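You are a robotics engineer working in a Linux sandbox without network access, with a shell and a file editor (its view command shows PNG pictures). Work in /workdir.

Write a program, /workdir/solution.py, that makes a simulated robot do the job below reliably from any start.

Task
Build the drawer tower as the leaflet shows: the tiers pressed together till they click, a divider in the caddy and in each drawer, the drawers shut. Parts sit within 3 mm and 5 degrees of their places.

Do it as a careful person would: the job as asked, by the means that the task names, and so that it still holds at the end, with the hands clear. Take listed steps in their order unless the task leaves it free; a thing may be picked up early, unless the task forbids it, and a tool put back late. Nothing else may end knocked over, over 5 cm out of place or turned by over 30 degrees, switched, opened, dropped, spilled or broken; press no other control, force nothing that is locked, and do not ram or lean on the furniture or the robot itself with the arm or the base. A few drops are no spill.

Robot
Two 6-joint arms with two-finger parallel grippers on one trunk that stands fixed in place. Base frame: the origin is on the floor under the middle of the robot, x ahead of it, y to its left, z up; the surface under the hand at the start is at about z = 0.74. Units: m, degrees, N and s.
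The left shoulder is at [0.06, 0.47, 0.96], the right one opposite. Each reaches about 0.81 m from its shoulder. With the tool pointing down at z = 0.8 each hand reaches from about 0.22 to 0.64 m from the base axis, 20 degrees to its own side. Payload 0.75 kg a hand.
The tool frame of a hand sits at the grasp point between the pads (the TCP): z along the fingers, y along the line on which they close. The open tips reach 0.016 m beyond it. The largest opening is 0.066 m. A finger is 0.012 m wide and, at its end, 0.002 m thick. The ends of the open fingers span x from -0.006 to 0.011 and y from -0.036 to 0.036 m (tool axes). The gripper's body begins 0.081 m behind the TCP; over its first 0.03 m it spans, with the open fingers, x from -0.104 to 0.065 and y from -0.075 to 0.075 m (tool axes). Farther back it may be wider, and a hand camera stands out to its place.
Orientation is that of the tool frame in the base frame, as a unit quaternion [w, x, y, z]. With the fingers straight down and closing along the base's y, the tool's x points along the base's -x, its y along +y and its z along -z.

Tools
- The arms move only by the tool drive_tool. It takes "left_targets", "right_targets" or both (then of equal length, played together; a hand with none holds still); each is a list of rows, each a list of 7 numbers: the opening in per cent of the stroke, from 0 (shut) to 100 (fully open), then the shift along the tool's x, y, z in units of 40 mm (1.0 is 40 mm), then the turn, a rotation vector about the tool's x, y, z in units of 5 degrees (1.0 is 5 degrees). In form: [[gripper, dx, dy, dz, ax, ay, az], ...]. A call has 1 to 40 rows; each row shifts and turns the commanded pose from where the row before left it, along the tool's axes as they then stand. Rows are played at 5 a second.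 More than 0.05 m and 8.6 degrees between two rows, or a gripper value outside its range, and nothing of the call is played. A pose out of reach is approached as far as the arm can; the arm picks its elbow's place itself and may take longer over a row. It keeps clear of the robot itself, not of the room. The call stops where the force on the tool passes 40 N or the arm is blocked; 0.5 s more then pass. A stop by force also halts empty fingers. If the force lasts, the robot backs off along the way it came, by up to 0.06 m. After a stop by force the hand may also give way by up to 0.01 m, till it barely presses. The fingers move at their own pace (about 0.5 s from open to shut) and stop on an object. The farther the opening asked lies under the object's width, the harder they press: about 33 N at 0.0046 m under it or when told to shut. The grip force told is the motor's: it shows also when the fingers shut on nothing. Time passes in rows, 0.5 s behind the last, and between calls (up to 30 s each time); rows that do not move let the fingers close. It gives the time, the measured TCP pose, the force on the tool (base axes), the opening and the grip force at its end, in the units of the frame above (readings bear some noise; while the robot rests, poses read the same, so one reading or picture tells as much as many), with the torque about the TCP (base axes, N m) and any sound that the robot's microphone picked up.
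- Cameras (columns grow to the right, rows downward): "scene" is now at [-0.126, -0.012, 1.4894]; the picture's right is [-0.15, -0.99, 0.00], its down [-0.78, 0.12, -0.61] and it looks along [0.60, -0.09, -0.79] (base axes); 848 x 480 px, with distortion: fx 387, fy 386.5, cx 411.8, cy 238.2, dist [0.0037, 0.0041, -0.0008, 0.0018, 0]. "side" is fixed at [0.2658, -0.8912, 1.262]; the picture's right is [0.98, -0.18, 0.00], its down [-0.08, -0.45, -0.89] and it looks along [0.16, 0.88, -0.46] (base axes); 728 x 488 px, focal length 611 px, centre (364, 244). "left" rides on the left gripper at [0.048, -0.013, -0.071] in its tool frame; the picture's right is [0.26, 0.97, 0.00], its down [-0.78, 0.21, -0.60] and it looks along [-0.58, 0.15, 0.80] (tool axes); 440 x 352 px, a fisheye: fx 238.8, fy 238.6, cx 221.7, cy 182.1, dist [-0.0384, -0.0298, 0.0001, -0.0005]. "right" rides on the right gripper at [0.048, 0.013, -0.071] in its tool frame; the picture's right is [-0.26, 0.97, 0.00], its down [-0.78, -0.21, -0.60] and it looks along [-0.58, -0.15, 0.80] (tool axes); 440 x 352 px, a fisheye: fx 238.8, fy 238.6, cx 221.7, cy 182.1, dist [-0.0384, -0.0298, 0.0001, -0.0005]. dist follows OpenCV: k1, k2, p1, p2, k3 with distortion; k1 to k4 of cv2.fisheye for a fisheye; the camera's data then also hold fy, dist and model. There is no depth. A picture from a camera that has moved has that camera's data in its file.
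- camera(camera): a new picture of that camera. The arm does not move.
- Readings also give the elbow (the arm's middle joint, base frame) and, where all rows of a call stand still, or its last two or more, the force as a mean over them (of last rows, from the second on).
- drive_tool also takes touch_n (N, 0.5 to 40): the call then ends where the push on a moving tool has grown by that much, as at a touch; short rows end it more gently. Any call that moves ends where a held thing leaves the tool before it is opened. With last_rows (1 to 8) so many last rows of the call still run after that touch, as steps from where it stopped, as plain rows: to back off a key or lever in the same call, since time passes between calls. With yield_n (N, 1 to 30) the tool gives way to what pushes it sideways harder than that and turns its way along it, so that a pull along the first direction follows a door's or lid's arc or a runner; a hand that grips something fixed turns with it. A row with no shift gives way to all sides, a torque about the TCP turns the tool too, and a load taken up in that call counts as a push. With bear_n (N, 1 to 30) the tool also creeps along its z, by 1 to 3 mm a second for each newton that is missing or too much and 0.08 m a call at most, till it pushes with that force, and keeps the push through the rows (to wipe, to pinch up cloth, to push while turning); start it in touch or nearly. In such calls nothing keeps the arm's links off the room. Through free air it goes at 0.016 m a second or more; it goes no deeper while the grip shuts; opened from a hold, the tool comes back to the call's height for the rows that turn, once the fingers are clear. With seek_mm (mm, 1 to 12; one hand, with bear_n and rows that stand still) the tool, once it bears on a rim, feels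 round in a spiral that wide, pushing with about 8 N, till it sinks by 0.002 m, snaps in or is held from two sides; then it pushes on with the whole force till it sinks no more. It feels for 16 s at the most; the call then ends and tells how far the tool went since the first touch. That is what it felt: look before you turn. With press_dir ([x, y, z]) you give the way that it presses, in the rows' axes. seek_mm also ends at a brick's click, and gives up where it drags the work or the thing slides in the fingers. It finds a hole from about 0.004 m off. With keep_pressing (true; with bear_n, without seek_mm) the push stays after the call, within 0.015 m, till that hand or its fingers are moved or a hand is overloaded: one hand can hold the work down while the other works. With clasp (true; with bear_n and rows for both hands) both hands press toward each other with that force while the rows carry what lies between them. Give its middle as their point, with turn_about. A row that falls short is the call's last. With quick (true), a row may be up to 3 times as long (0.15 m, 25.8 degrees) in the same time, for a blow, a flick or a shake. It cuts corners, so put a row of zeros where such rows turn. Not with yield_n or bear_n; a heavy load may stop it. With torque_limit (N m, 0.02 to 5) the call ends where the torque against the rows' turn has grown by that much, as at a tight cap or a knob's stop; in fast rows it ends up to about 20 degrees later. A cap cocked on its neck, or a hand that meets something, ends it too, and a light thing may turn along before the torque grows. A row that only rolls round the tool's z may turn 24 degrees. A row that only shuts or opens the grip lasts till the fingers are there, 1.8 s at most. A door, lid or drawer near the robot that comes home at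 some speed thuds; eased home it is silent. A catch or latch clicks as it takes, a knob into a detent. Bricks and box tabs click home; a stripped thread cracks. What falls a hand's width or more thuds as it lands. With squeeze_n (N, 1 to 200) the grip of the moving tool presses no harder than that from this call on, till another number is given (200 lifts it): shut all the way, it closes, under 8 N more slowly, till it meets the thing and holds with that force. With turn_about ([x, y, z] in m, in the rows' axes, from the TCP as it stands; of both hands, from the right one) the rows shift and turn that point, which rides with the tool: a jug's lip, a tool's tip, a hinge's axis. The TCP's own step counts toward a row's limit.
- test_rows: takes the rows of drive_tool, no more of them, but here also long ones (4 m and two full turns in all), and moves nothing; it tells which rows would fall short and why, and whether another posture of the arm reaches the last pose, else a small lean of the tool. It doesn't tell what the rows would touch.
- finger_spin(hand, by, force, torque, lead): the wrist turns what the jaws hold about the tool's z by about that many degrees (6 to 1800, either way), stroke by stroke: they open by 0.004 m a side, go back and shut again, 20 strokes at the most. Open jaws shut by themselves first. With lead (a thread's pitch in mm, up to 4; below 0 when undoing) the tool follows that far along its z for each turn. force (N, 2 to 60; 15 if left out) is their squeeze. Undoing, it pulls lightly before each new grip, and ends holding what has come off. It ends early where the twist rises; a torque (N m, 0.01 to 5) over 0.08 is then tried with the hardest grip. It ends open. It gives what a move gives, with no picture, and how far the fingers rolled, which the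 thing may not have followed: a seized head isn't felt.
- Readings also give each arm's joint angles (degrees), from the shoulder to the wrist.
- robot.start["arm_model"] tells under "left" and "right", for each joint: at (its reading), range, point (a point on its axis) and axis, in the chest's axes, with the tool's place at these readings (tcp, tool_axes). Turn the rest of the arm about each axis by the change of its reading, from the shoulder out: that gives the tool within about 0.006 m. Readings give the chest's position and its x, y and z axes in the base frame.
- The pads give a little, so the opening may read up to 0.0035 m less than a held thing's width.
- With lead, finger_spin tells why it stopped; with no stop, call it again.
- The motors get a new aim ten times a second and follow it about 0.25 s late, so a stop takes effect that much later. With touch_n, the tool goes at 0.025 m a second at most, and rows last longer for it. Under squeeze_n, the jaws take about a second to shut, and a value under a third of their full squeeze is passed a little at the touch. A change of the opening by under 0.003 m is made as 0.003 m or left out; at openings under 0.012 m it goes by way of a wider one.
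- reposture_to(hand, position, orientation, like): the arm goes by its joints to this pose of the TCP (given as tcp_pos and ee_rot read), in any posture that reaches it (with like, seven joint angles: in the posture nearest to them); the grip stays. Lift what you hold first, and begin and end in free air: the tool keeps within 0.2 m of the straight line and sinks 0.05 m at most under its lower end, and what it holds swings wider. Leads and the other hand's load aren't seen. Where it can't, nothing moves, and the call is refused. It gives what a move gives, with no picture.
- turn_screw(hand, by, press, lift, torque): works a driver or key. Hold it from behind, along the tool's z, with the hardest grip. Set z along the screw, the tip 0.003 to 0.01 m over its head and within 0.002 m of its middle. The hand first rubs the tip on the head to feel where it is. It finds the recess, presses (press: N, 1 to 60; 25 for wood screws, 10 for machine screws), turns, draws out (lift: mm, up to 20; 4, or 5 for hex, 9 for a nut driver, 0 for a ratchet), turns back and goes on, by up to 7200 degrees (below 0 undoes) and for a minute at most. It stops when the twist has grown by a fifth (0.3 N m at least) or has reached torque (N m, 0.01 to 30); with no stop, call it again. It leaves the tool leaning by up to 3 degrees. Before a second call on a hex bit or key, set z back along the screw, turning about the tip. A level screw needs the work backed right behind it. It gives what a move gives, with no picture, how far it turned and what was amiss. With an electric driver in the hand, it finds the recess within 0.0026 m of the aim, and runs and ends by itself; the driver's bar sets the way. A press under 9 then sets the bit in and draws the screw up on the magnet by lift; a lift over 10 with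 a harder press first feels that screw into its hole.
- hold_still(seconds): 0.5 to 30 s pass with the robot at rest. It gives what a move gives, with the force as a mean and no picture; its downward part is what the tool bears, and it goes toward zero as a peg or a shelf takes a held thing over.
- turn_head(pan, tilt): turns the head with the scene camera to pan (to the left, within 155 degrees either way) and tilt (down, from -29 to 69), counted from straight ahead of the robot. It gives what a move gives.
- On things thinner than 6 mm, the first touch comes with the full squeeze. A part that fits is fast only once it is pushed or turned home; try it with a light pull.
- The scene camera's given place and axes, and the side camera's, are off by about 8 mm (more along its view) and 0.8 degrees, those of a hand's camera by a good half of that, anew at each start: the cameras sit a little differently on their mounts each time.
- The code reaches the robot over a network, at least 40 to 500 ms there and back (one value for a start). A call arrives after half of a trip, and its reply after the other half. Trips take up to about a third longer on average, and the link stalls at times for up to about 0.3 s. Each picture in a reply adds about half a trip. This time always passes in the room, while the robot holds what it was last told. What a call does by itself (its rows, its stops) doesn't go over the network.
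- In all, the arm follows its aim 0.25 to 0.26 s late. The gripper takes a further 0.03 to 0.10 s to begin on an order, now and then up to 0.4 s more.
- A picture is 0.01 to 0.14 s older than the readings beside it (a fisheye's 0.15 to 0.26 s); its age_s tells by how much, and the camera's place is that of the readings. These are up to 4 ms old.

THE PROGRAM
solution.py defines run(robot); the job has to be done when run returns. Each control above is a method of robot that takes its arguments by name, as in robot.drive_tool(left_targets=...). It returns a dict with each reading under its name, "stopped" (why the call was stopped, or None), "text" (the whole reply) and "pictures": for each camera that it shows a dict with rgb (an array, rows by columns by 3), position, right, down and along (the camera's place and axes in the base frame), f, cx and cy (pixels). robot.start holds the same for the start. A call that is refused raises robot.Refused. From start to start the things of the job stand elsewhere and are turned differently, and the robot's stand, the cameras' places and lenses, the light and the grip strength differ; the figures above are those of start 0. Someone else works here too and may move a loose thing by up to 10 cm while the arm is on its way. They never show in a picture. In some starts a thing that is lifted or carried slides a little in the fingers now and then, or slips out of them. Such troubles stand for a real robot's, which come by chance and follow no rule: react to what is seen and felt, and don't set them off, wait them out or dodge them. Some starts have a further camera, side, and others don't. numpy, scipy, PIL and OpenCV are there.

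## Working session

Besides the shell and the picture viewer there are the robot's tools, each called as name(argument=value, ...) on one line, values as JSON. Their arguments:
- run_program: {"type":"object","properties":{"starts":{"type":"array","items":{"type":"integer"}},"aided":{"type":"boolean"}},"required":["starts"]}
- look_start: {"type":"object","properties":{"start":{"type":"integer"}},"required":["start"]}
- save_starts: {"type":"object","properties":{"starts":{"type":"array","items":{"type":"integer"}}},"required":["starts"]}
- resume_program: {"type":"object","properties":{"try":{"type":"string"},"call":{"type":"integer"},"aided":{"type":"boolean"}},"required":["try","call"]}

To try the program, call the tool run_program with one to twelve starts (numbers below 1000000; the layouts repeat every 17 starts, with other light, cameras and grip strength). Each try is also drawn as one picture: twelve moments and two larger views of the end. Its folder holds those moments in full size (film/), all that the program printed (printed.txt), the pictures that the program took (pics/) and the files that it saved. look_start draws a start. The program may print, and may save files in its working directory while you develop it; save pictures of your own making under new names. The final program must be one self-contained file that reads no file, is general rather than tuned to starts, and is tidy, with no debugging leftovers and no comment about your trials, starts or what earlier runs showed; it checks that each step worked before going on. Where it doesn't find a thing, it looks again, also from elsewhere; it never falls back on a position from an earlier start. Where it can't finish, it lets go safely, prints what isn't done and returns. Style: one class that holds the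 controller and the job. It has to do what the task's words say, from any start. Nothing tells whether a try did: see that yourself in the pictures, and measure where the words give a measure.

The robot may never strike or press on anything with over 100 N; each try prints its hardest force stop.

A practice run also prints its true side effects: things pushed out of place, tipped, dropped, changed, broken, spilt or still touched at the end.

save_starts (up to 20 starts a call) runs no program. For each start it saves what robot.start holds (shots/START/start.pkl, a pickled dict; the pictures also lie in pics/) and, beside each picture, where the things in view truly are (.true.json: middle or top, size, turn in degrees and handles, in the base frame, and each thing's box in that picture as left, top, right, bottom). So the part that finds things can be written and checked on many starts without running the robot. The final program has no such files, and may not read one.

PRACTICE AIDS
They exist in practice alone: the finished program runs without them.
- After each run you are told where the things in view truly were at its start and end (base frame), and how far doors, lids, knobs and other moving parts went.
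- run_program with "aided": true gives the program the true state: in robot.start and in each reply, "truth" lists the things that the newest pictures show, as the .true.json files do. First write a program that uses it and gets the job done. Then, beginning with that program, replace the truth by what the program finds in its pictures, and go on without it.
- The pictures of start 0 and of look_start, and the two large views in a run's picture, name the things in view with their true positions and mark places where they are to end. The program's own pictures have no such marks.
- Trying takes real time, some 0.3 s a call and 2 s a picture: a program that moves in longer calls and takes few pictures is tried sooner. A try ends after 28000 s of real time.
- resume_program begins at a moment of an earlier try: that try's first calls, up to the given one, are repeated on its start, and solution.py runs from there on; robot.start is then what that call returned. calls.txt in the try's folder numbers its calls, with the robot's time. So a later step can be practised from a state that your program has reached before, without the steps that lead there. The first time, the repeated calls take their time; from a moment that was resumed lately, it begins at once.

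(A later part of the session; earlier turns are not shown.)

View /workdir/tmp/scene0.png

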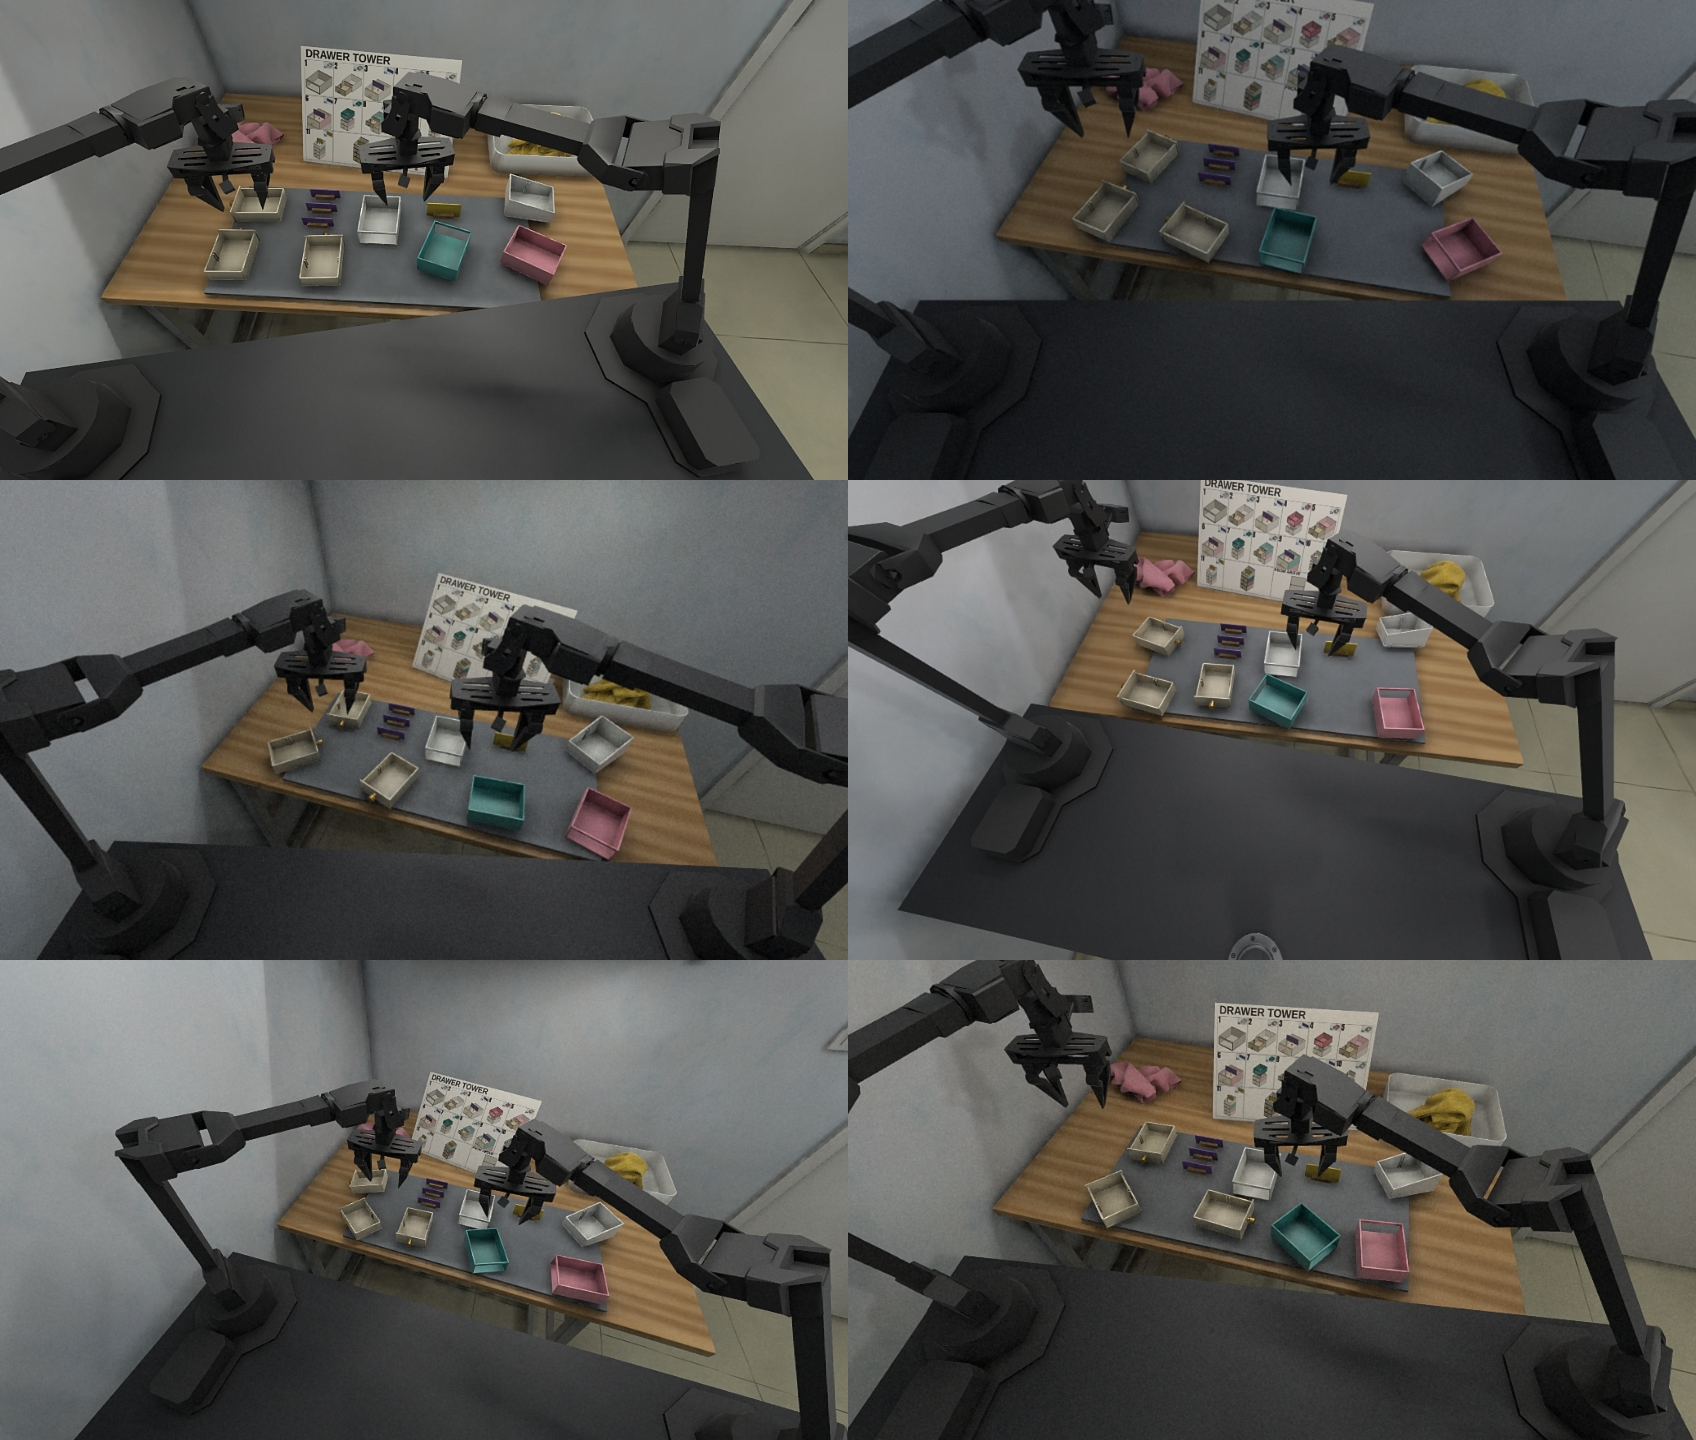

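```bash
cd /workdir && python3 -c "
import cv2,numpy as np
for i in range(17):
  for c in ['side']:
    pass
ims=[cv2.imread(f'shots/{i}/pics/000_side.png') for i in [0,3,5,8,12,16]]
print([i.shape for i in ims])
ims=[cv2.resize(i,(728,488)) for i in ims]
cv2.imwrite(f'tmp/side.png',np.vstack([np.hstack(ims[2*k:2*k+2]) for k in range(3)]))
a=cv2.imread('shots/0/pics/000_right.png')
cv2.imwrite('tmp/a.png',cv2.resize(a[::-1,::-1],None,fx=3,fy=3,interpolation=cv2.INTER_CUBIC))
"
```

```text
[(488, 728, 3), (488, 728, 3), (488, 728, 3), (488, 728, 3), (488, 728, 3), (488, 728, 3)]
```

View /workdir/tmp/side.png

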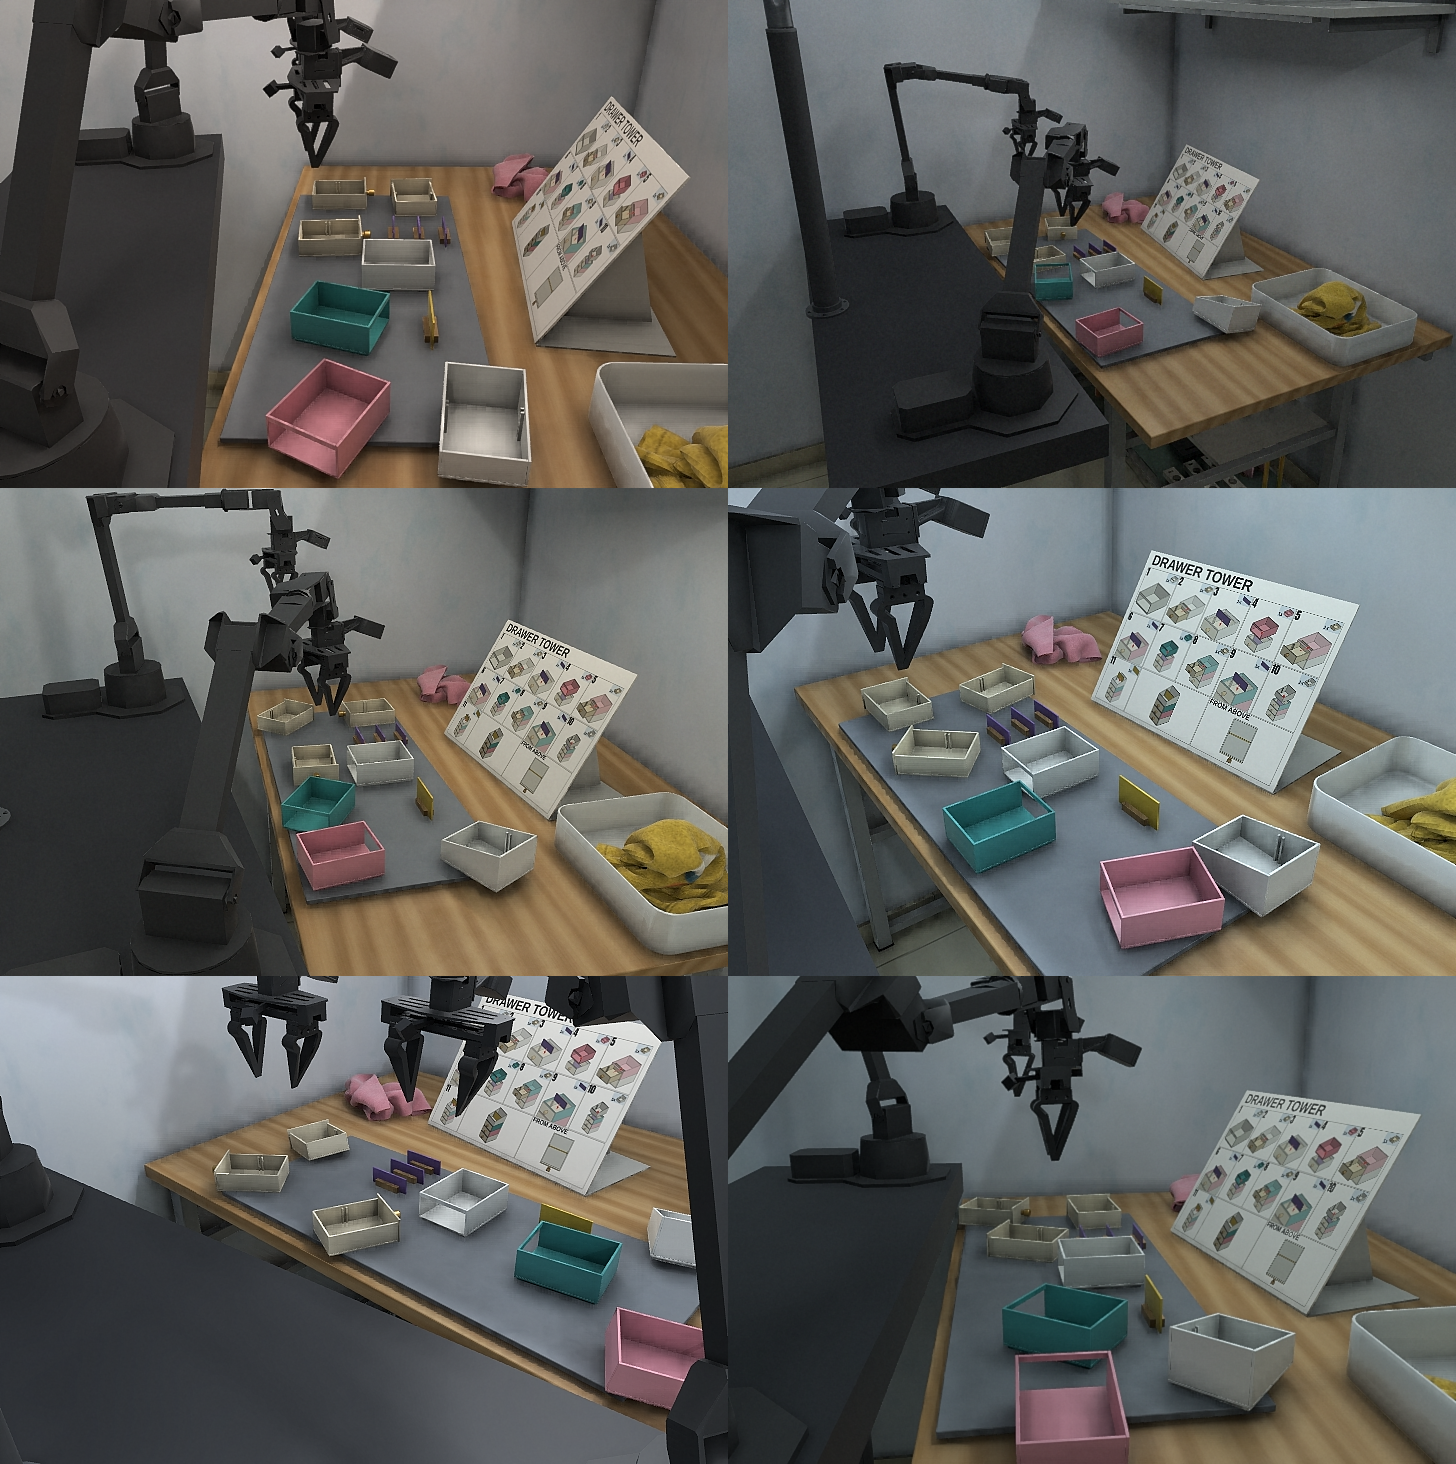

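View /workdir/tmp/a.png

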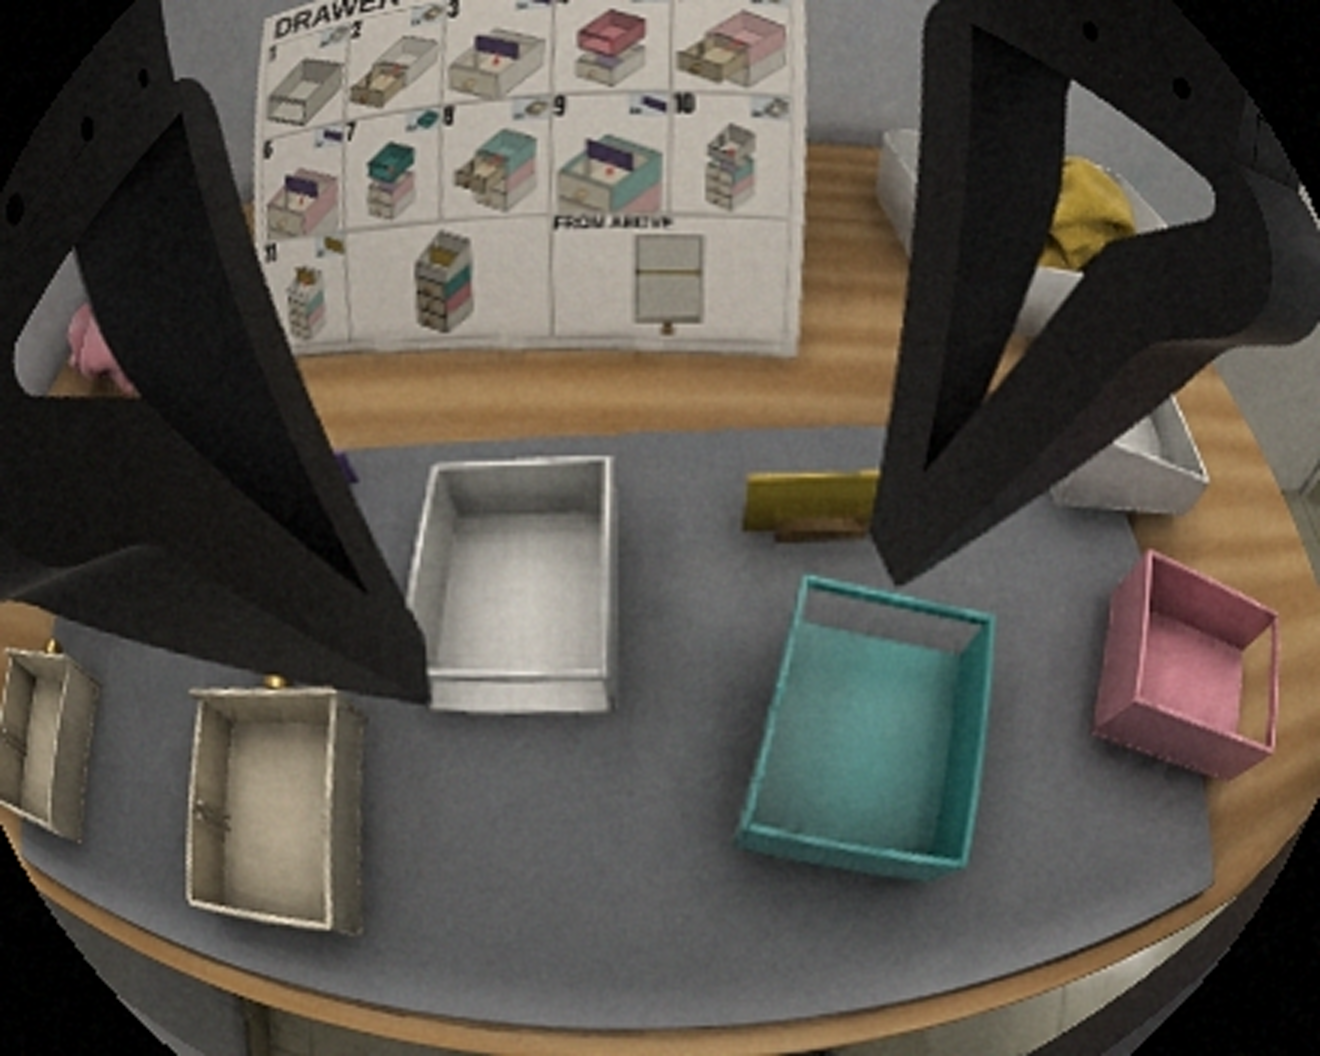

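```bash
mkdir -p /workdir/dev && cd /workdir && cat > dev/base.py <<'E'
import numpy as np, pickle, time
from scipy.spatial.transform import Rotation as Rot
np.set_printoptions(precision=4,suppress=True,linewidth=160)
def pose(R,p):
    T=np.eye(4);T[:3,:3]=R;T[:3,3]=p;return T
def rot(axis,deg):
    v={'x':[1,0,0],'y':[0,1,0],'z':[0,0,1]}[axis] if isinstance(axis,str) else axis
    v=np.array(v,float);return Rot.from_rotvec(v/np.linalg.norm(v)*np.radians(deg)).as_matrix()
DOWN=np.diag([-1.,1,-1])
def tcp(r,h):
    q=r[h+'_ee_rot'];return pose(Rot.from_quat([q[1],q[2],q[3],q[0]]).as_matrix(),r[h+'_tcp_pos'])
class X:
    def __init__(s,robot):
        s.r=robot;s.last=robot.start;s.cmd={h:tcp(s.last,h) for h in('left','right')};s.g={'left':100,'right':100};s.log=[]
    def rec(s,tag,r):
        s.last=r
        s.log.append((tag,{h:s.cmd[h].copy() for h in s.cmd},dict(r)))
        return r
    def save(s):
        pickle.dump(s.log,open('log.pkl','wb'))
    def rows(s,h,T,step=0.03,ang=7,tail=0):
        A=s.cmd[h];d=T[:3,3]-A[:3,3];rv=Rot.from_matrix(A[:3,:3].T@T[:3,:3]).as_rotvec()
        n=int(max(1,np.ceil(np.linalg.norm(d)/step),np.ceil(np.degrees(np.linalg.norm(rv))/ang)))
        out=[];R=A[:3,:3]
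        for i in range(n):
            out.append([s.g[h],*(R.T@d/n/0.04),*(np.degrees(rv)/n/5)]);R=R@Rot.from_rotvec(rv/n).as_matrix()
        return [[float(v) for v in r] for r in out]+[[s.g[h],0,0,0,0,0,0]]*tail
    def move(s,h,T,step=0.03,ang=7,tail=0,tag='move',**kw):
        rows=s.rows(h,T,step,ang,tail)
        for i in range(0,len(rows),40):
            r=s.r.drive_tool(**{h+'_targets':rows[i:i+40]},**kw)
            if r['stopped']:break
        s.cmd[h]=T.copy();s.rec(tag,r);s.show(h,tag);return r
    def show(s,h,tag):
        r=s.last;M=tcp(r,h);T=s.cmd[h]
        print(tag,h,'t',r['t'],'pos',M[:3,3],'err mm',((M[:3,3]-T[:3,3])*1e3).round(1),'deg',np.degrees(Rot.from_matrix(M[:3,:3]@T[:3,:3].T).as_rotvec()).round(1),'F',r[h+'_force'],'q',r[h+'_joint angles'],'open',r[h+'_opening'],r[h+'_finger_force'],'stop',r['stopped'],list(r.get('pictures',{})))
    def grip(s,h,g,n=1,**kw):
        s.g[h]=g;r=s.r.drive_tool(**{h+'_targets':[[g,0,0,0,0,0,0]]*n},**kw);s.rec('grip',r);s.show(h,'grip');return r
    def cam(s,c,tag='cam'):
        return s.rec(tag,s.r.camera(camera=c))
E
cat > dev/e1.py <<'E'
def run(robot):
    x=X(robot)
    t0=time.time()
    try:
        x.move('right',pose(DOWN,[0.33,-0.25,1.02]))
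        print(x.last['text'])
        x.move('right',x.cmd['right'])
        x.move('right',x.cmd['right'])
        n=rot('z',13)
        L=np.array([0.731,0.16,0.873])
        for dy in (0.13,0.0,-0.13):
            for (dx,z) in ((-0.14,0.97),(-0.18,0.89)):
                p=L+n@np.array([dx,dy,0]);p[2]=z
                x.move('left',pose(n@rot('y',-40)@DOWN,p),tail=2)
                x.cam('left')
        print(x.last['text'])
        x.move('left',pose(DOWN,[0.40,0.2,0.95]))
        for p in ([0.44,0.073,0.84],[0.33,0.215,0.83],[0.46,0.23,0.82],[0.45,0.40,0.83]):
            x.move('left',pose(DOWN,p),tail=2);x.cam('left')
        x.move('left',pose(DOWN,[0.40,0.3,0.95]))
        x.grip('left',0);x.cam('left')
        x.grip('left',30);x.cam('left')
        for p in ([0.54,-0.232,0.86],[0.37,-0.139,0.85]):
            x.move('right',pose(DOWN,p),tail=2);x.cam('right')
        x.move('right',pose(DOWN,[0.3,-0.3,1.0]))
        x.cam('scene')
    finally:
        x.save();print(time.time()-t0)
E
cat dev/base.py dev/e1.py > solution.py
```

```text
(no output)
```

run_program(starts=[16], aided=true)

```text
start 16: the program ran to its end; ended at 41 s after 35 calls; force stops 0; side effects: none; picture: runs/002_start16/film.png
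truly, at the start (base frame, m): small cream drawer middle [0.311, 0.215, 0.773], turned -113.0 degrees; low purple divider middle [0.411, 0.228, 0.767], turned -88.0 degrees; small cream drawer middle [0.261, 0.413, 0.773], turned 70.0 degrees; low purple divider middle [0.459, 0.23, 0.767], turned -88.0 degrees; small cream drawer middle [0.446, 0.402, 0.773], turned -174.0 degrees; low purple divider middle [0.507, 0.232, 0.767], turned -88.0 degrees; tall yellow divider middle [0.474, -0.08, 0.776], turned -88.0 degrees; pink casing middle [0.349, -0.324, 0.775], turned -179.0 degrees; teal casing middle [0.359, -0.139, 0.778], turned -124.0 degrees; white brush caddy middle [0.53, -0.232, 0.786], turned 138.0 degrees; white casing middle [0.422, 0.073, 0.778], turned -88.0 degrees; grey work board middle [0.377, 0.071, 0.752], turned -88.0 degrees; drawer tower leaflet middle [0.731, 0.16, 0.873], turned -77.0 degrees
truly, at the end (base frame, m): small cream drawer middle [0.238, 0.27, 0.773], turned -62.0 degrees; low purple divider middle [0.41, 0.232, 0.768], turned -88.0 degrees; small cream drawer middle [0.261, 0.413, 0.773], turned 70.0 degrees; low purple divider middle [0.459, 0.23, 0.767], turned -88.0 degrees; small cream drawer middle [0.472, 0.44, 0.773], turned 177.0 degrees; low purple divider middle [0.507, 0.232, 0.767], turned -88.0 degrees; tall yellow divider middle [0.474, -0.08, 0.776], turned -88.0 degrees; pink casing middle [0.349, -0.325, 0.775], turned -179.0 degrees; teal casing middle [0.359, -0.139, 0.778], turned -124.0 degrees; white brush caddy middle [0.53, -0.232, 0.786], turned 138.0 degrees; grey work board middle [0.377, 0.071, 0.752], turned -88.0 degrees; white casing middle [0.429, 0.05, 0.779], turned -84.0 degrees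; towel middle [0.702, 0.537, 0.766], its own corners [[0.712, 0.444, 0.743], [0.765, 0.534, 0.743], [0.75, 0.651, 0.743], [0.653, 0.457, 0.773]], 20% lying open; drawer tower leaflet middle [0.731, 0.16, 0.873], turned -77.0 degrees
 0.2] F [13.5, -15.4, -4.1] q [45.7, 44.5, 0.0, 66.0, -41.7, 55.9, 78.3] open 0.066 0.0 stop None []
move left t 14.5 pos [0.5897 0.0668 0.9202] err mm [-34.1  65.  -49.8] deg [0.6 0.3 0.2] F [-10.1, 12.5, 0.0] q [47.0, 64.2, 0.0, 18.8, -35.0, 77.5, 61.6] open 0.066 0.0 stop None []
move left t 16.4 pos [0.5452 0.0612 0.8247] err mm [-39.7  68.4 -65.3] deg [1.5 1.1 0.1] F [16.5, -20.3, -4.9] q [50.6, 57.9, 0.0, 49.5, -41.1, 61.4, 79.7] open 0.066 0.1 stop None []
taken
move left t 19.2 pos [0.3666 0.2636 0.9001] err mm [-33.4  63.6 -49.9] deg [0.5 0.1 0.1] F [9.5, -6.8, -3.4] q [34.1, 9.6, 0.0, 109.5, -0.4, 61.3, 34.3] open 0.066 0.1 stop None []
move left t 21.4 pos [0.404  0.1374 0.7955] err mm [-36.   64.4 -44.5] deg [ 0.3 -0.1  0.1] F [-8.6, 10.2, 2.4] q [44.2, 37.5, 0.0, 86.3, -0.3, 56.4, 44.3] open 0.066 0.1 stop None []
move left t 23.9 pos [0.2975 0.2783 0.7835] err mm [-32.5  63.3 -46.5] deg [ 0.1 -0.3  0.3] F [10.5, -7.0, -6.5] q [39.1, 15.7, 0.0, 130.6, -0.4, 33.6, 39.8] open 0.066 0.0 stop None []
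move left t 26.1 pos [0.4085 0.293  0.7781] err mm [-51.5  63.  -41.9] deg [ 0.7  1.9 -4.8] F [-28.2, 11.9, 21.2] q [26.8, 28.0, 0.0, 109.0, 0.2, 45.1, 21.8] open 0.0653 0.0 stop None []
move left t 28.6 pos [0.4133 0.4594 0.7823] err mm [-36.7  59.4 -47.7] deg [-0.3  0.8  0.1] F [11.1, -0.8, -5.9] q [1.5, 22.1, 0.0, 119.0, 0.5, 39.7, 1.3] open 0.066 0.0 stop None []
move left t 30.6 pos [0.3573 0.3635 0.9011] err mm [-42.7  63.5 -48.9] deg [0.1 1.  0. ] F [-0.1, 0.0, -6.1] q [19.5, 0.9, 0.0, 121.0, 0.3, 59.2, 19.3] open 0.066 0.1 stop None []
grip left t 31.9 pos [0.3576 0.3638 0.903 ] err mm [-42.4  63.8 -47. ] deg [0.2 1.1 0.2] F [1.1, -0.2, -3.5] q [19.5, 0.9, 0.0, 120.6, 0.2, 59.8, 19.5] open 0.0 25.9 stop None []
grip left t 33.0 pos [0.3576 0.3637 0.903 ] err mm [-42.4  63.7 -47. ] deg [0.2 1.1 0.2] F [1.8, -0.8, -4.9] q [19.5, 0.9, 0.0, 120.6, 0.3, 59.8, 19.5] open 0.0199 0.1 stop None []
move right t 36.1 pos [ 0.5381 -0.2289  0.8625] err mm [-1.9  3.1  2.5] deg [0.5 0.3 0. ] F [-13.0, -5.6, 0.0] q [26.6, 42.4, 0.0, 62.9, 0.6, 74.8, 26.4] open 0.066 0.0 stop None []
move right t 38.7 pos [ 0.3698 -0.139   0.8438] err mm [-0.2  0.  -6.2] deg [-0.5  0.9  0.1] F [9.2, 10.0, -3.4] q [46.7, 28.8, 0.0, 91.2, 0.5, 60.8, 46.3] open 0.066 0.1 stop None []
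move right t 41.1 pos [ 0.2988 -0.2989  0.9987] err mm [-1.2  1.1 -1.3] deg [0.5 0.  0. ] F [7.1, 5.4, 0.7] q [35.3, -11.1, 0.0, 114.1, 0.5, 76.8, 35.1] open 0.066 0.1 stop None []
44.95968699455261
```

```bash
cd /workdir/runs/002_start16 && ls . pics | head -60 && head -c 5500 printed.txt; head -20 calls.txt
```

```text
.:
calls.txt
film
film.png
log.pkl
pics
printed.txt
solution.py

pics:
000_left.json
000_left.png
000_right.json
000_right.png
000_scene.json
000_scene.png
000_side.json
000_side.png
006_left.json
006_left.png
008_left.json
008_left.png
010_left.json
010_left.png
013_left.json
013_left.png
015_left.json
015_left.png
017_left.json
017_left.png
021_left.json
021_left.png
023_left.json
023_left.png
026_left.json
026_left.png
028_left.json
028_left.png
032_left.json
032_left.png
034_left.json
034_left.png
036_right.json
036_right.png
039_right.json
039_right.png
041_scene.json
041_scene.png
move right t 2.4 pos [ 0.3311 -0.2485  1.0168] err mm [ 1.1  1.5 -3.2] deg [0.1 0.3 0. ] F [9.2, 7.6, 1.4] q [39.1, -1.0, 0.0, 99.6, 0.3, 81.7, 39.0] open 0.066 0.1 stop None []
t: 2.4
left_tcp_pos: [0.3102, 0.3691, 1.0164]
left_ee_rot: [-0.007, 0.001, 1.0, 0.003]
left_force: [-0.9, -0.2, -1.5]
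left_wrist_torque: [0.06, -0.26, 0.01]
left_opening: 0.066
left_finger_force: 0.1
left_joint angles: [22.0, -15.6, 0.0, 114.9, 0.0, 81.5, 21.9]
left_elbow: [0.0382, 0.479, 1.2651]
right_tcp_pos: [0.3311, -0.2485, 1.0168]
right_ee_rot: [-0.003, 0.0, 1.0, 0.001]
right_force: [9.2, 7.6, 1.4]
right_wrist_torque: [0.06, -0.17, 0.0]
right_opening: 0.066
right_finger_force: 0.1
right_joint angles: [39.1, -1.0, 0.0, 99.6, 0.3, 81.7, 39.0]
right_elbow: [0.102, -0.4359, 1.2609]
right joints allow a turn about the tool's z of: [130.0, -210.0]
chest position: [0.0, 0.0001, 0.9599]
chest axes: [[1.0, 0.0, 0.0], [0.0, 1.0, 0.0], [0.0, 0.0, 1.0]]
head pan, tilt: [8.9, 43.8]
move right t 3.2 pos [ 0.3309 -0.2485  1.0166] err mm [ 0.9  1.5 -3.4] deg [0.1 0.3 0.1] F [7.6, 7.9, 1.5] q [39.1, -1.0, 0.0, 99.6, 0.3, 81.7, 38.9] open 0.066 0.0 stop None []
move right t 4.0 pos [ 0.3309 -0.2485  1.0166] err mm [ 0.9  1.5 -3.4] deg [0.1 0.3 0.1] F [8.9, 8.0, 0.8] q [39.1, -1.0, 0.0, 99.6, 0.3, 81.7, 38.9] open 0.066 0.1 stop None []
move left t 7.1 pos [0.5645 0.2587 0.9663] err mm [-0.8  3.5 -3.7] deg [0.3 0.6 0.5] F [-8.1, 4.9, -0.6] q [32.4, 21.9, 0.0, 86.7, -37.8, 48.5, 65.5] open 0.066 0.0 stop None []
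move left t 8.9 pos [0.5312 0.2437 0.893 ] err mm [ 4.8 -2.5  3. ] deg [-0.2 -0.3  0.4] F [1.7, -1.2, 5.2] q [36.4, 24.3, 0.0, 98.7, -50.0, 39.8, 84.6] open 0.066 0.1 stop None []
move left t 11.3 pos [0.5961 0.1304 0.966 ] err mm [ 1.5  1.9 -4. ] deg [0.4 0.1 0.2] F [-15.2, 13.9, -2.4] q [41.9, 44.7, 0.0, 47.7, -35.2, 66.8, 63.1] open 0.066 0.0 stop None []
move left t 13.1 pos [0.5543 0.1206 0.8725] err mm [ -1.3   1.1 -17.5] deg [1.3 1.2 0.2] F [13.5, -15.4, -4.1] q [45.7, 44.5, 0.0, 66.0, -41.7, 55.9, 78.3] open 0.066 0.0 stop None []
move left t 14.5 pos [0.5897 0.0668 0.9202] err mm [-34.1  65.  -49.8] deg [0.6 0.3 0.2] F [-10.1, 12.5, 0.0] q [47.0, 64.2, 0.0, 18.8, -35.0, 77.5, 61.6] open 0.066 0.0 stop None []
move left t 16.4 pos [0.5452 0.0612 0.8247] err mm [-39.7  68.4 -65.3] deg [1.5 1.1 0.1] F [16.5, -20.3, -4.9] q [50.6, 57.9, 0.0, 49.5, -41.1, 61.4, 79.7] open 0.066 0.1 stop None []
taken
move left t 19.2 pos [0.3666 0.2636 0.9001] err mm [-33.4  63.6 -49.9] deg [0.5 0.1 0.1] F [9.5, -6.8, -3.4] q [34.1, 9.6, 0.0, 109.5, -0.4, 61.3, 34.3] open 0.066 0.1 stop None []
move left t 21.4 pos [0.404  0.1374 0.7955] err mm [-36.   64.4 -44.5] deg [ 0.3 -0.1  0.1] F [-8.6, 10.2, 2.4] q [44.2, 37.5, 0.0, 86.3, -0.3, 56.4, 44.3] open 0.066 0.1 stop None []
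move left t 23.9 pos [0.2975 0.2783 0.7835] err mm [-32.5  63.3 -46.5] deg [ 0.1 -0.3  0.3] F [10.5, -7.0, -6.5] q [39.1, 15.7, 0.0, 130.6, -0.4, 33.6, 39.8] open 0.066 0.0 stop None []
move left t 26.1 pos [0.4085 0.293  0.7781] err mm [-51.5  63.  -41.9] deg [ 0.7  1.9 -4.8] F [-28.2, 11.9, 21.2] q [26.8, 28.0, 0.0, 109.0, 0.2, 45.1, 21.8] open 0.0653 0.0 stop None []
move left t 28.6 pos [0.4133 0.4594 0.7823] err mm [-36.7  59.4 -47.7] deg [-0.3  0.8  0.1] F [11.1, -0.8, -5.9] q [1.5, 22.1, 0.0, 119.0, 0.5, 39.7, 1.3] open 0.066 0.0 stop None []
move left t 30.6 pos [0.3573 0.3635 0.9011] err mm [-42.7  63.5 -48.9] deg [0.1 1.  0. ] F [-0.1, 0.0, -6.1] q [19.5, 0.9, 0.0, 121.0, 0.3, 59.2, 19.3] open 0.066 0.1 stop None []
grip left t 31.9 pos [0.3576 0.3638 0.903 ] err mm [-42.4  63.8 -47. ] deg [0.2 1.1 0.2] F [1.1, -0.2, -3.5] q [19.5, 0.9, 0.0, 120.6, 0.2, 59.8, 19.5] open 0.0 25.9 stop None []
grip left t 33.0 pos [0.3576 0.3637 0.903 ] err mm [-42.4  63.7 -47. ] deg [0.2 1.1 0.2] F [1.8, -0.8, -4.9] q [19.5, 0.9, 0.0, 120.6, 0.3, 59.8, 19.5] open 0.0199 0.1 stop None []
move right t 36.1 pos [ 0.5381 -0.2289  0.8625] err mm [-1.9  3.1  2.5] deg [0.5 0.3 0. ] F [-13.0, -5.6, 0.0] q [26.6, 42.4, 0.0, 62.9, 0.6, 74.8, 26.4] open 0.066 0.0 stop None []
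move right t 38.7 pos [ 0.3698 -0.139   0.8438] err mm [-0.2  0.  -6.2] deg [-0.5  0.9  0.1] F [9.2, 10.0, -3.4] q [46.7, 28.8, 0.0, 91.2, 0.5, 60.8, 46.3] open 0.066 0.1 stop None []
move right t 41.1 pos [ 0.2988 -0.2989  0.9987] err mm [-1.2  1.1 -1.3] deg [0.5 0.  0. ] F [7.1, 5.4, 0.7] q [35.3, -11.1, 0.0, 114.1, 0.5, 76.8, 35.1] open 0.066 0.1 stop None []
44.95968699455261
1 2.4 s drive_tool
2 3.2 s drive_tool
3 4.0 s drive_tool
4 7.1 s drive_tool
5 7.2 s camera
6 8.9 s drive_tool
7 9.0 s camera
8 11.3 s drive_tool
9 11.4 s camera
10 13.1 s drive_tool
11 13.2 s camera
12 14.5 s drive_tool
13 14.7 s camera
14 16.4 s drive_tool
15 16.5 s camera
16 19.2 s drive_tool
17 21.4 s drive_tool
18 21.6 s camera
19 23.9 s drive_tool
20 24.0 s camera
```

```bash
cd /workdir && cat > dev/mont.py <<'E'
import sys,cv2,numpy as np
# usage: mont.py out scale cols flip files...
out,sc,cols,flip=sys.argv[1],float(sys.argv[2]),int(sys.argv[3]),int(sys.argv[4])
ims=[]
for f in sys.argv[5:]:
    a=cv2.imread(f)
    if flip and ('left' in f or 'right' in f): a=a[::-1,::-1]
    a=cv2.resize(a,None,fx=sc,fy=sc,interpolation=cv2.INTER_CUBIC)
    cv2.putText(a,f.split('/')[-1][:-4],(4,14),0,0.5,(0,255,255),1)
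    ims.append(a)
H=max(a.shape[0] for a in ims);W=max(a.shape[1] for a in ims)
ims=[cv2.copyMakeBorder(a,0,H-a.shape[0],0,W-a.shape[1],0) for a in ims]
while len(ims)%cols: ims.append(np.zeros_like(ims[0]))
cv2.imwrite(out,np.vstack([np.hstack(ims[i:i+cols]) for i in range(0,len(ims),cols)]))
E
P=runs/002_start16/pics; python3 dev/mont.py tmp/a.png 2 2 1 $P/006_left.png $P/008_left.png $P/010_left.png $P/013_left.png; python3 -c "
import pickle
L=pickle.load(open('runs/002_start16/log.pkl','rb'))
print(L[11][2]['text']); print(L[11][2].keys()); print(L[12][2].keys()); print(L[12][2]['truth'])
print(L[9][2]['text'])
"
```

```text
t: 14.5
left_tcp_pos: [0.5897, 0.0668, 0.9202]
left_ee_rot: [0.338, -0.106, 0.934, 0.044]
left_force: [-10.1, 12.5, 0.0]
left_wrist_torque: [-0.02, -0.17, -0.04]
left_opening: 0.066
left_finger_force: 0.0
left_joint angles: [47.0, 64.2, 0.0, 18.8, -35.0, 77.5, 61.6]
left_elbow: [0.262, 0.2539, 1.037]
left hand out of reach, approached as far as the arm can: row 3 (row 3: the arm is stretched; short by 0.008 m and 0.0 degrees)
right_tcp_pos: [0.3309, -0.2486, 1.0166]
right_ee_rot: [-0.004, 0.0, 1.0, 0.001]
right_force: [8.4, 7.0, 1.5]
right_wrist_torque: [0.07, -0.18, -0.03]
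right_opening: 0.066
right_finger_force: 0.1
right_joint angles: [39.1, -1.0, 0.0, 99.6, 0.3, 81.7, 38.9]
right_elbow: [0.102, -0.4359, 1.2609]
left joints allow a turn about the tool's z of: [230.0, -110.0]
chest position: [0.0, 0.0001, 0.9599]
chest axes: [[1.0, 0.0, 0.0], [0.0, 1.0, 0.0], [0.0, 0.0, 1.0]]
head pan, tilt: [8.9, 43.8]
dict_keys(['stopped', 'text', 't', 'left_tcp_pos', 'left_ee_rot', 'left_force', 'left_wrist_torque', 'left_opening', 'left_finger_force', 'left_joint angles', 'left_elbow', 'left hand out of reach, approached as far as the arm can', 'right_tcp_pos', 'right_ee_rot', 'right_force', 'right_wrist_torque', 'right_opening', 'right_finger_force', 'right_joint angles', 'right_elbow', "left joints allow a turn about the tool's z of", 'chest position', 'chest axes', 'head pan, tilt', 'truth', 'pictures'])
dict_keys(['stopped', 'text', 'taken', 'truth', 'pictures'])
[{'name': 'small cream drawer', 'centre': [0.311, 0.215, 0.773], 'size': [0.09, 0.13, 0.04], 'yaw': -113.0, 'tilt': 0, 'foot_top_z': [0.753, 0.793]}, {'name': 'low purple divider', 'centre': [0.411, 0.228, 0.767], 'size': [0.077, 0.003, 0.029], 'yaw': -88.0, 'tilt': 0, 'foot_top_z': [0.753, 0.782]}, {'name': 'small cream drawer', 'centre': [0.261, 0.413, 0.773], 'size': [0.09, 0.13, 0.04], 'yaw': 70.0, 'tilt': 0, 'foot_top_z': [0.753, 0.793]}, {'name': 'low purple divider', 'centre': [0.459, 0.23, 0.767], 'size': [0.077, 0.003, 0.029], 'yaw': -88.0, 'tilt': 0, 'foot_top_z': [0.753, 0.782]}, {'name': 'small cream drawer', 'centre': [0.446, 0.402, 0.773], 'size': [0.09, 0.13, 0.04], 'yaw': -174.0, 'tilt': 0, 'foot_top_z': [0.753, 0.793]}, {'name': 'low purple divider', 'centre': [0.507, 0.232, 0.767], 'size': [0.077, 0.003, 0.029], 'yaw': -88.0, 'tilt': 0, 'foot_top_z': [0.753, 0.782]}, {'name':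 'tall yellow divider', 'centre': [0.474, -0.08, 0.776], 'size': [0.085, 0.003, 0.046], 'yaw': -88.0, 'tilt': 0, 'foot_top_z': [0.753, 0.799]}, {'name': 'pink casing', 'centre': [0.349, -0.324, 0.775], 'size': [0.092, 0.116, 0.051], 'yaw': -179.0, 'tilt': 10, 'foot_top_z': [0.739, 0.81]}, {'name': 'teal casing', 'centre': [0.359, -0.139, 0.778], 'size': [0.092, 0.116, 0.051], 'yaw': -124.0, 'tilt': 0, 'foot_top_z': [0.753, 0.804]}, {'name': 'white brush caddy', 'centre': [0.53, -0.232, 0.786], 'size': [0.092, 0.116, 0.067], 'yaw': 138.0, 'tilt': 0, 'foot_top_z': [0.753, 0.82]}, {'name': 'drawer tower leaflet', 'centre': [0.731, 0.16, 0.873], 'size': [0.42, 0.193, 0.265], 'yaw': -77.0, 'tilt': 0, 'foot_top_z': [0.74, 1.005]}, {'name': 'white casing', 'centre': [0.422, 0.073, 0.778], 'size': [0.092, 0.116, 0.051], 'yaw': -88.0, 'tilt': 0, 'foot_top_z': [0.753, 0.804]}, {'name': 'grey work board', 'centre': [0.377, 0.071, 0.752], 'size': [0.74, 0.33, 0.025], 'yaw': -88.0, 'tilt': 0, 'foot_top_z': [0.74, 0.765]}]
t: 13.1
left_tcp_pos: [0.5543, 0.1206, 0.8725]
left_ee_rot: [0.331, -0.104, 0.936, 0.051]
left_force: [13.5, -15.4, -4.1]
left_mean force: [14.27, -14.85, -3.79]
left_wrist_torque: [0.08, 0.19, 0.22]
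left_opening: 0.066
left_finger_force: 0.0
left_joint angles: [45.7, 44.5, 0.0, 66.0, -41.7, 55.9, 78.3]
left_elbow: [0.2362, 0.2891, 1.132]
right_tcp_pos: [0.3309, -0.2485, 1.0166]
right_ee_rot: [-0.004, -0.001, 1.0, 0.001]
right_force: [9.2, 8.3, 0.7]
right_mean force: [8.41, 7.47, 1.2]
right_wrist_torque: [0.06, -0.22, 0.02]
right_opening: 0.066
right_finger_force: 0.2
right_joint angles: [39.1, -1.0, 0.0, 99.6, 0.3, 81.7, 38.9]
right_elbow: [0.102, -0.4359, 1.2609]
left joints allow a turn about the tool's z of: [250.0, -90.0]
chest position: [0.0, 0.0001, 0.9599]
chest axes: [[1.0, 0.0, 0.0], [0.0, 1.0, 0.0], [0.0, 0.0, 1.0]]
head pan, tilt: [8.9, 43.8]
```

View /workdir/tmp/a.png

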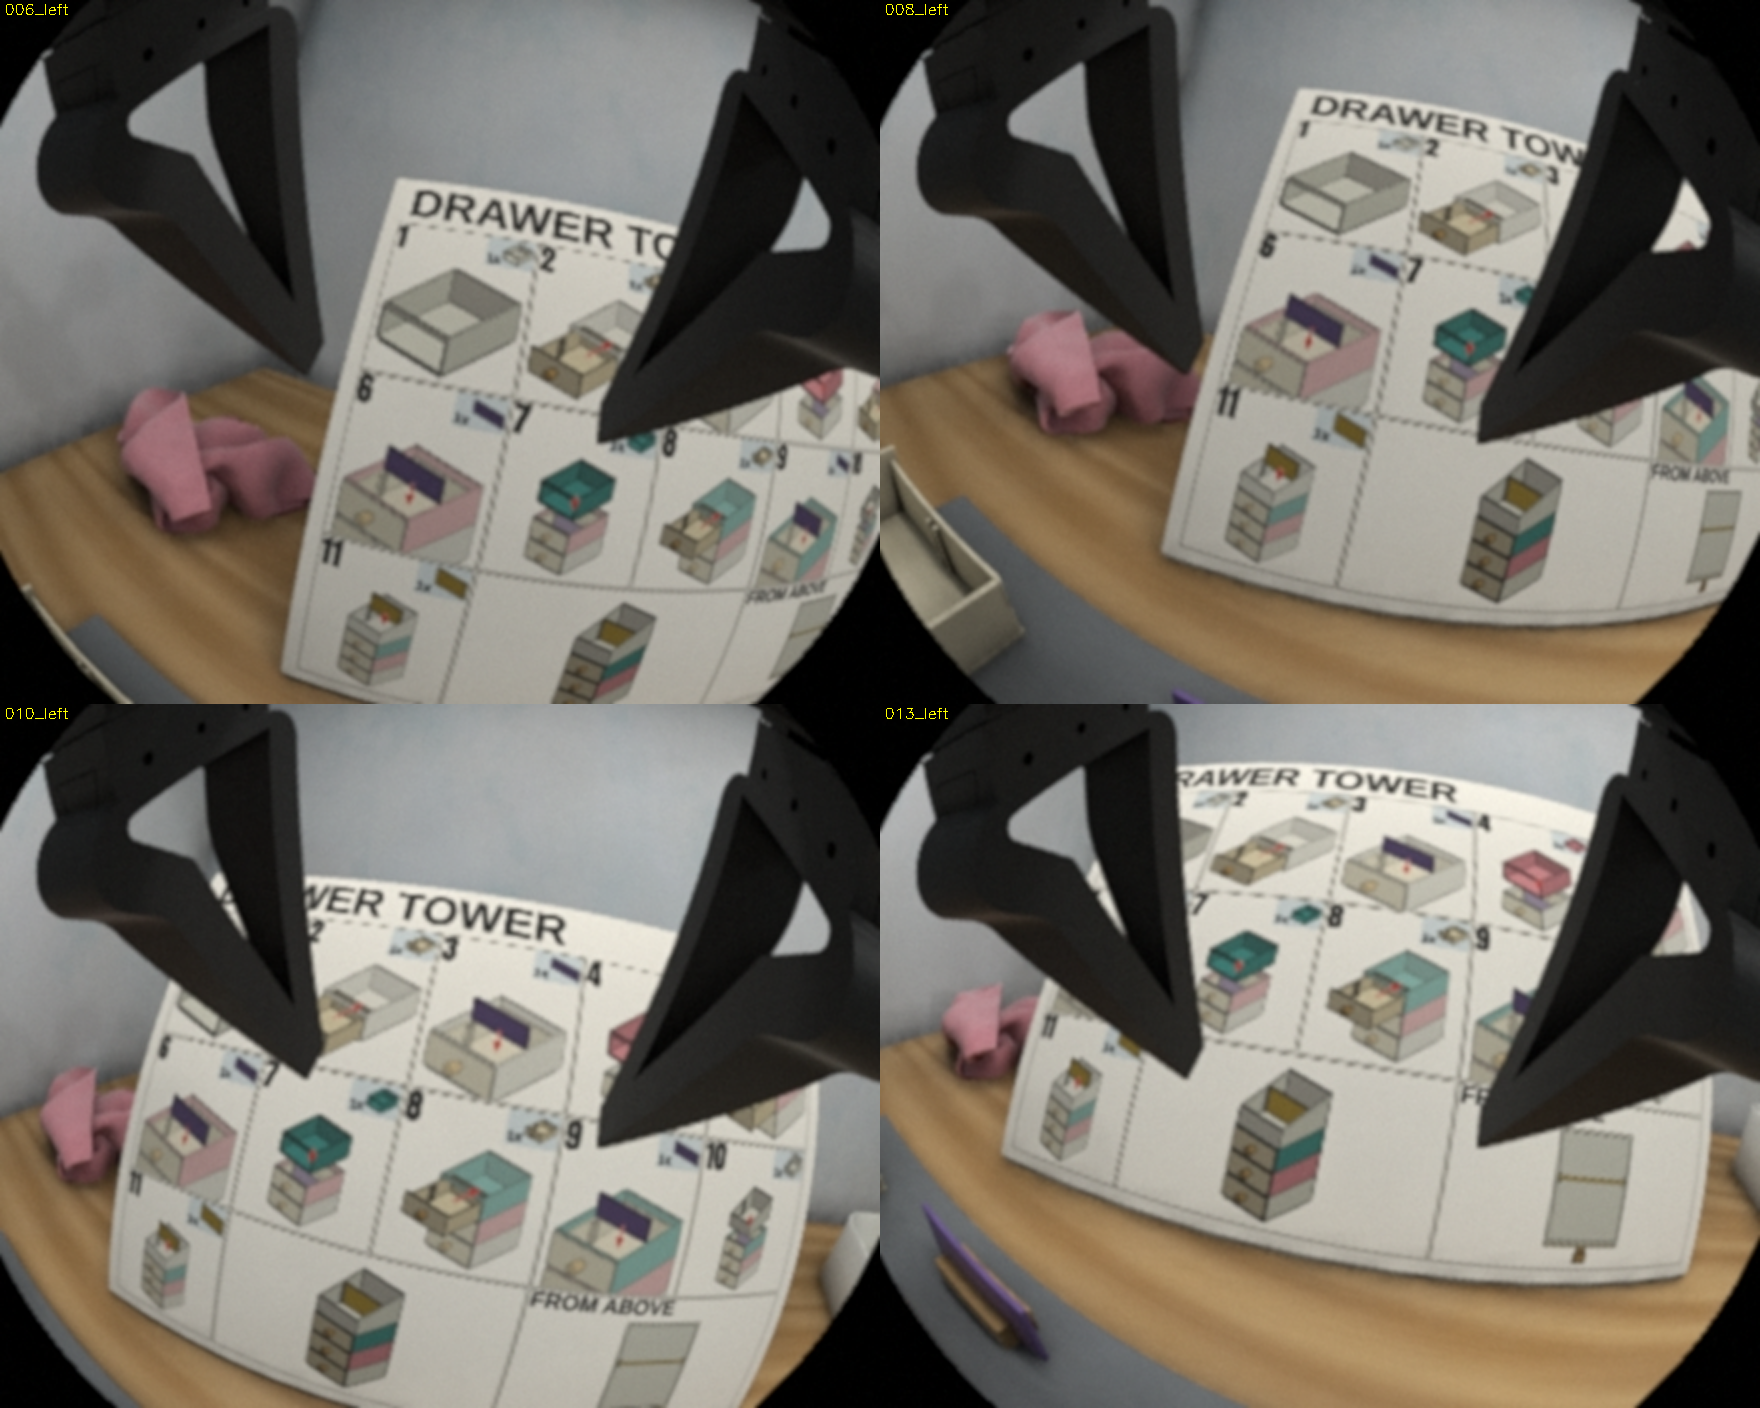

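```bash
cd /workdir && P=runs/002_start16/pics; python3 dev/mont.py tmp/a.png 1.5 3 1 $P/021_left.png $P/023_left.png $P/028_left.png $P/032_left.png $P/036_right.png $P/039_right.png
```

```text
(no output)
```

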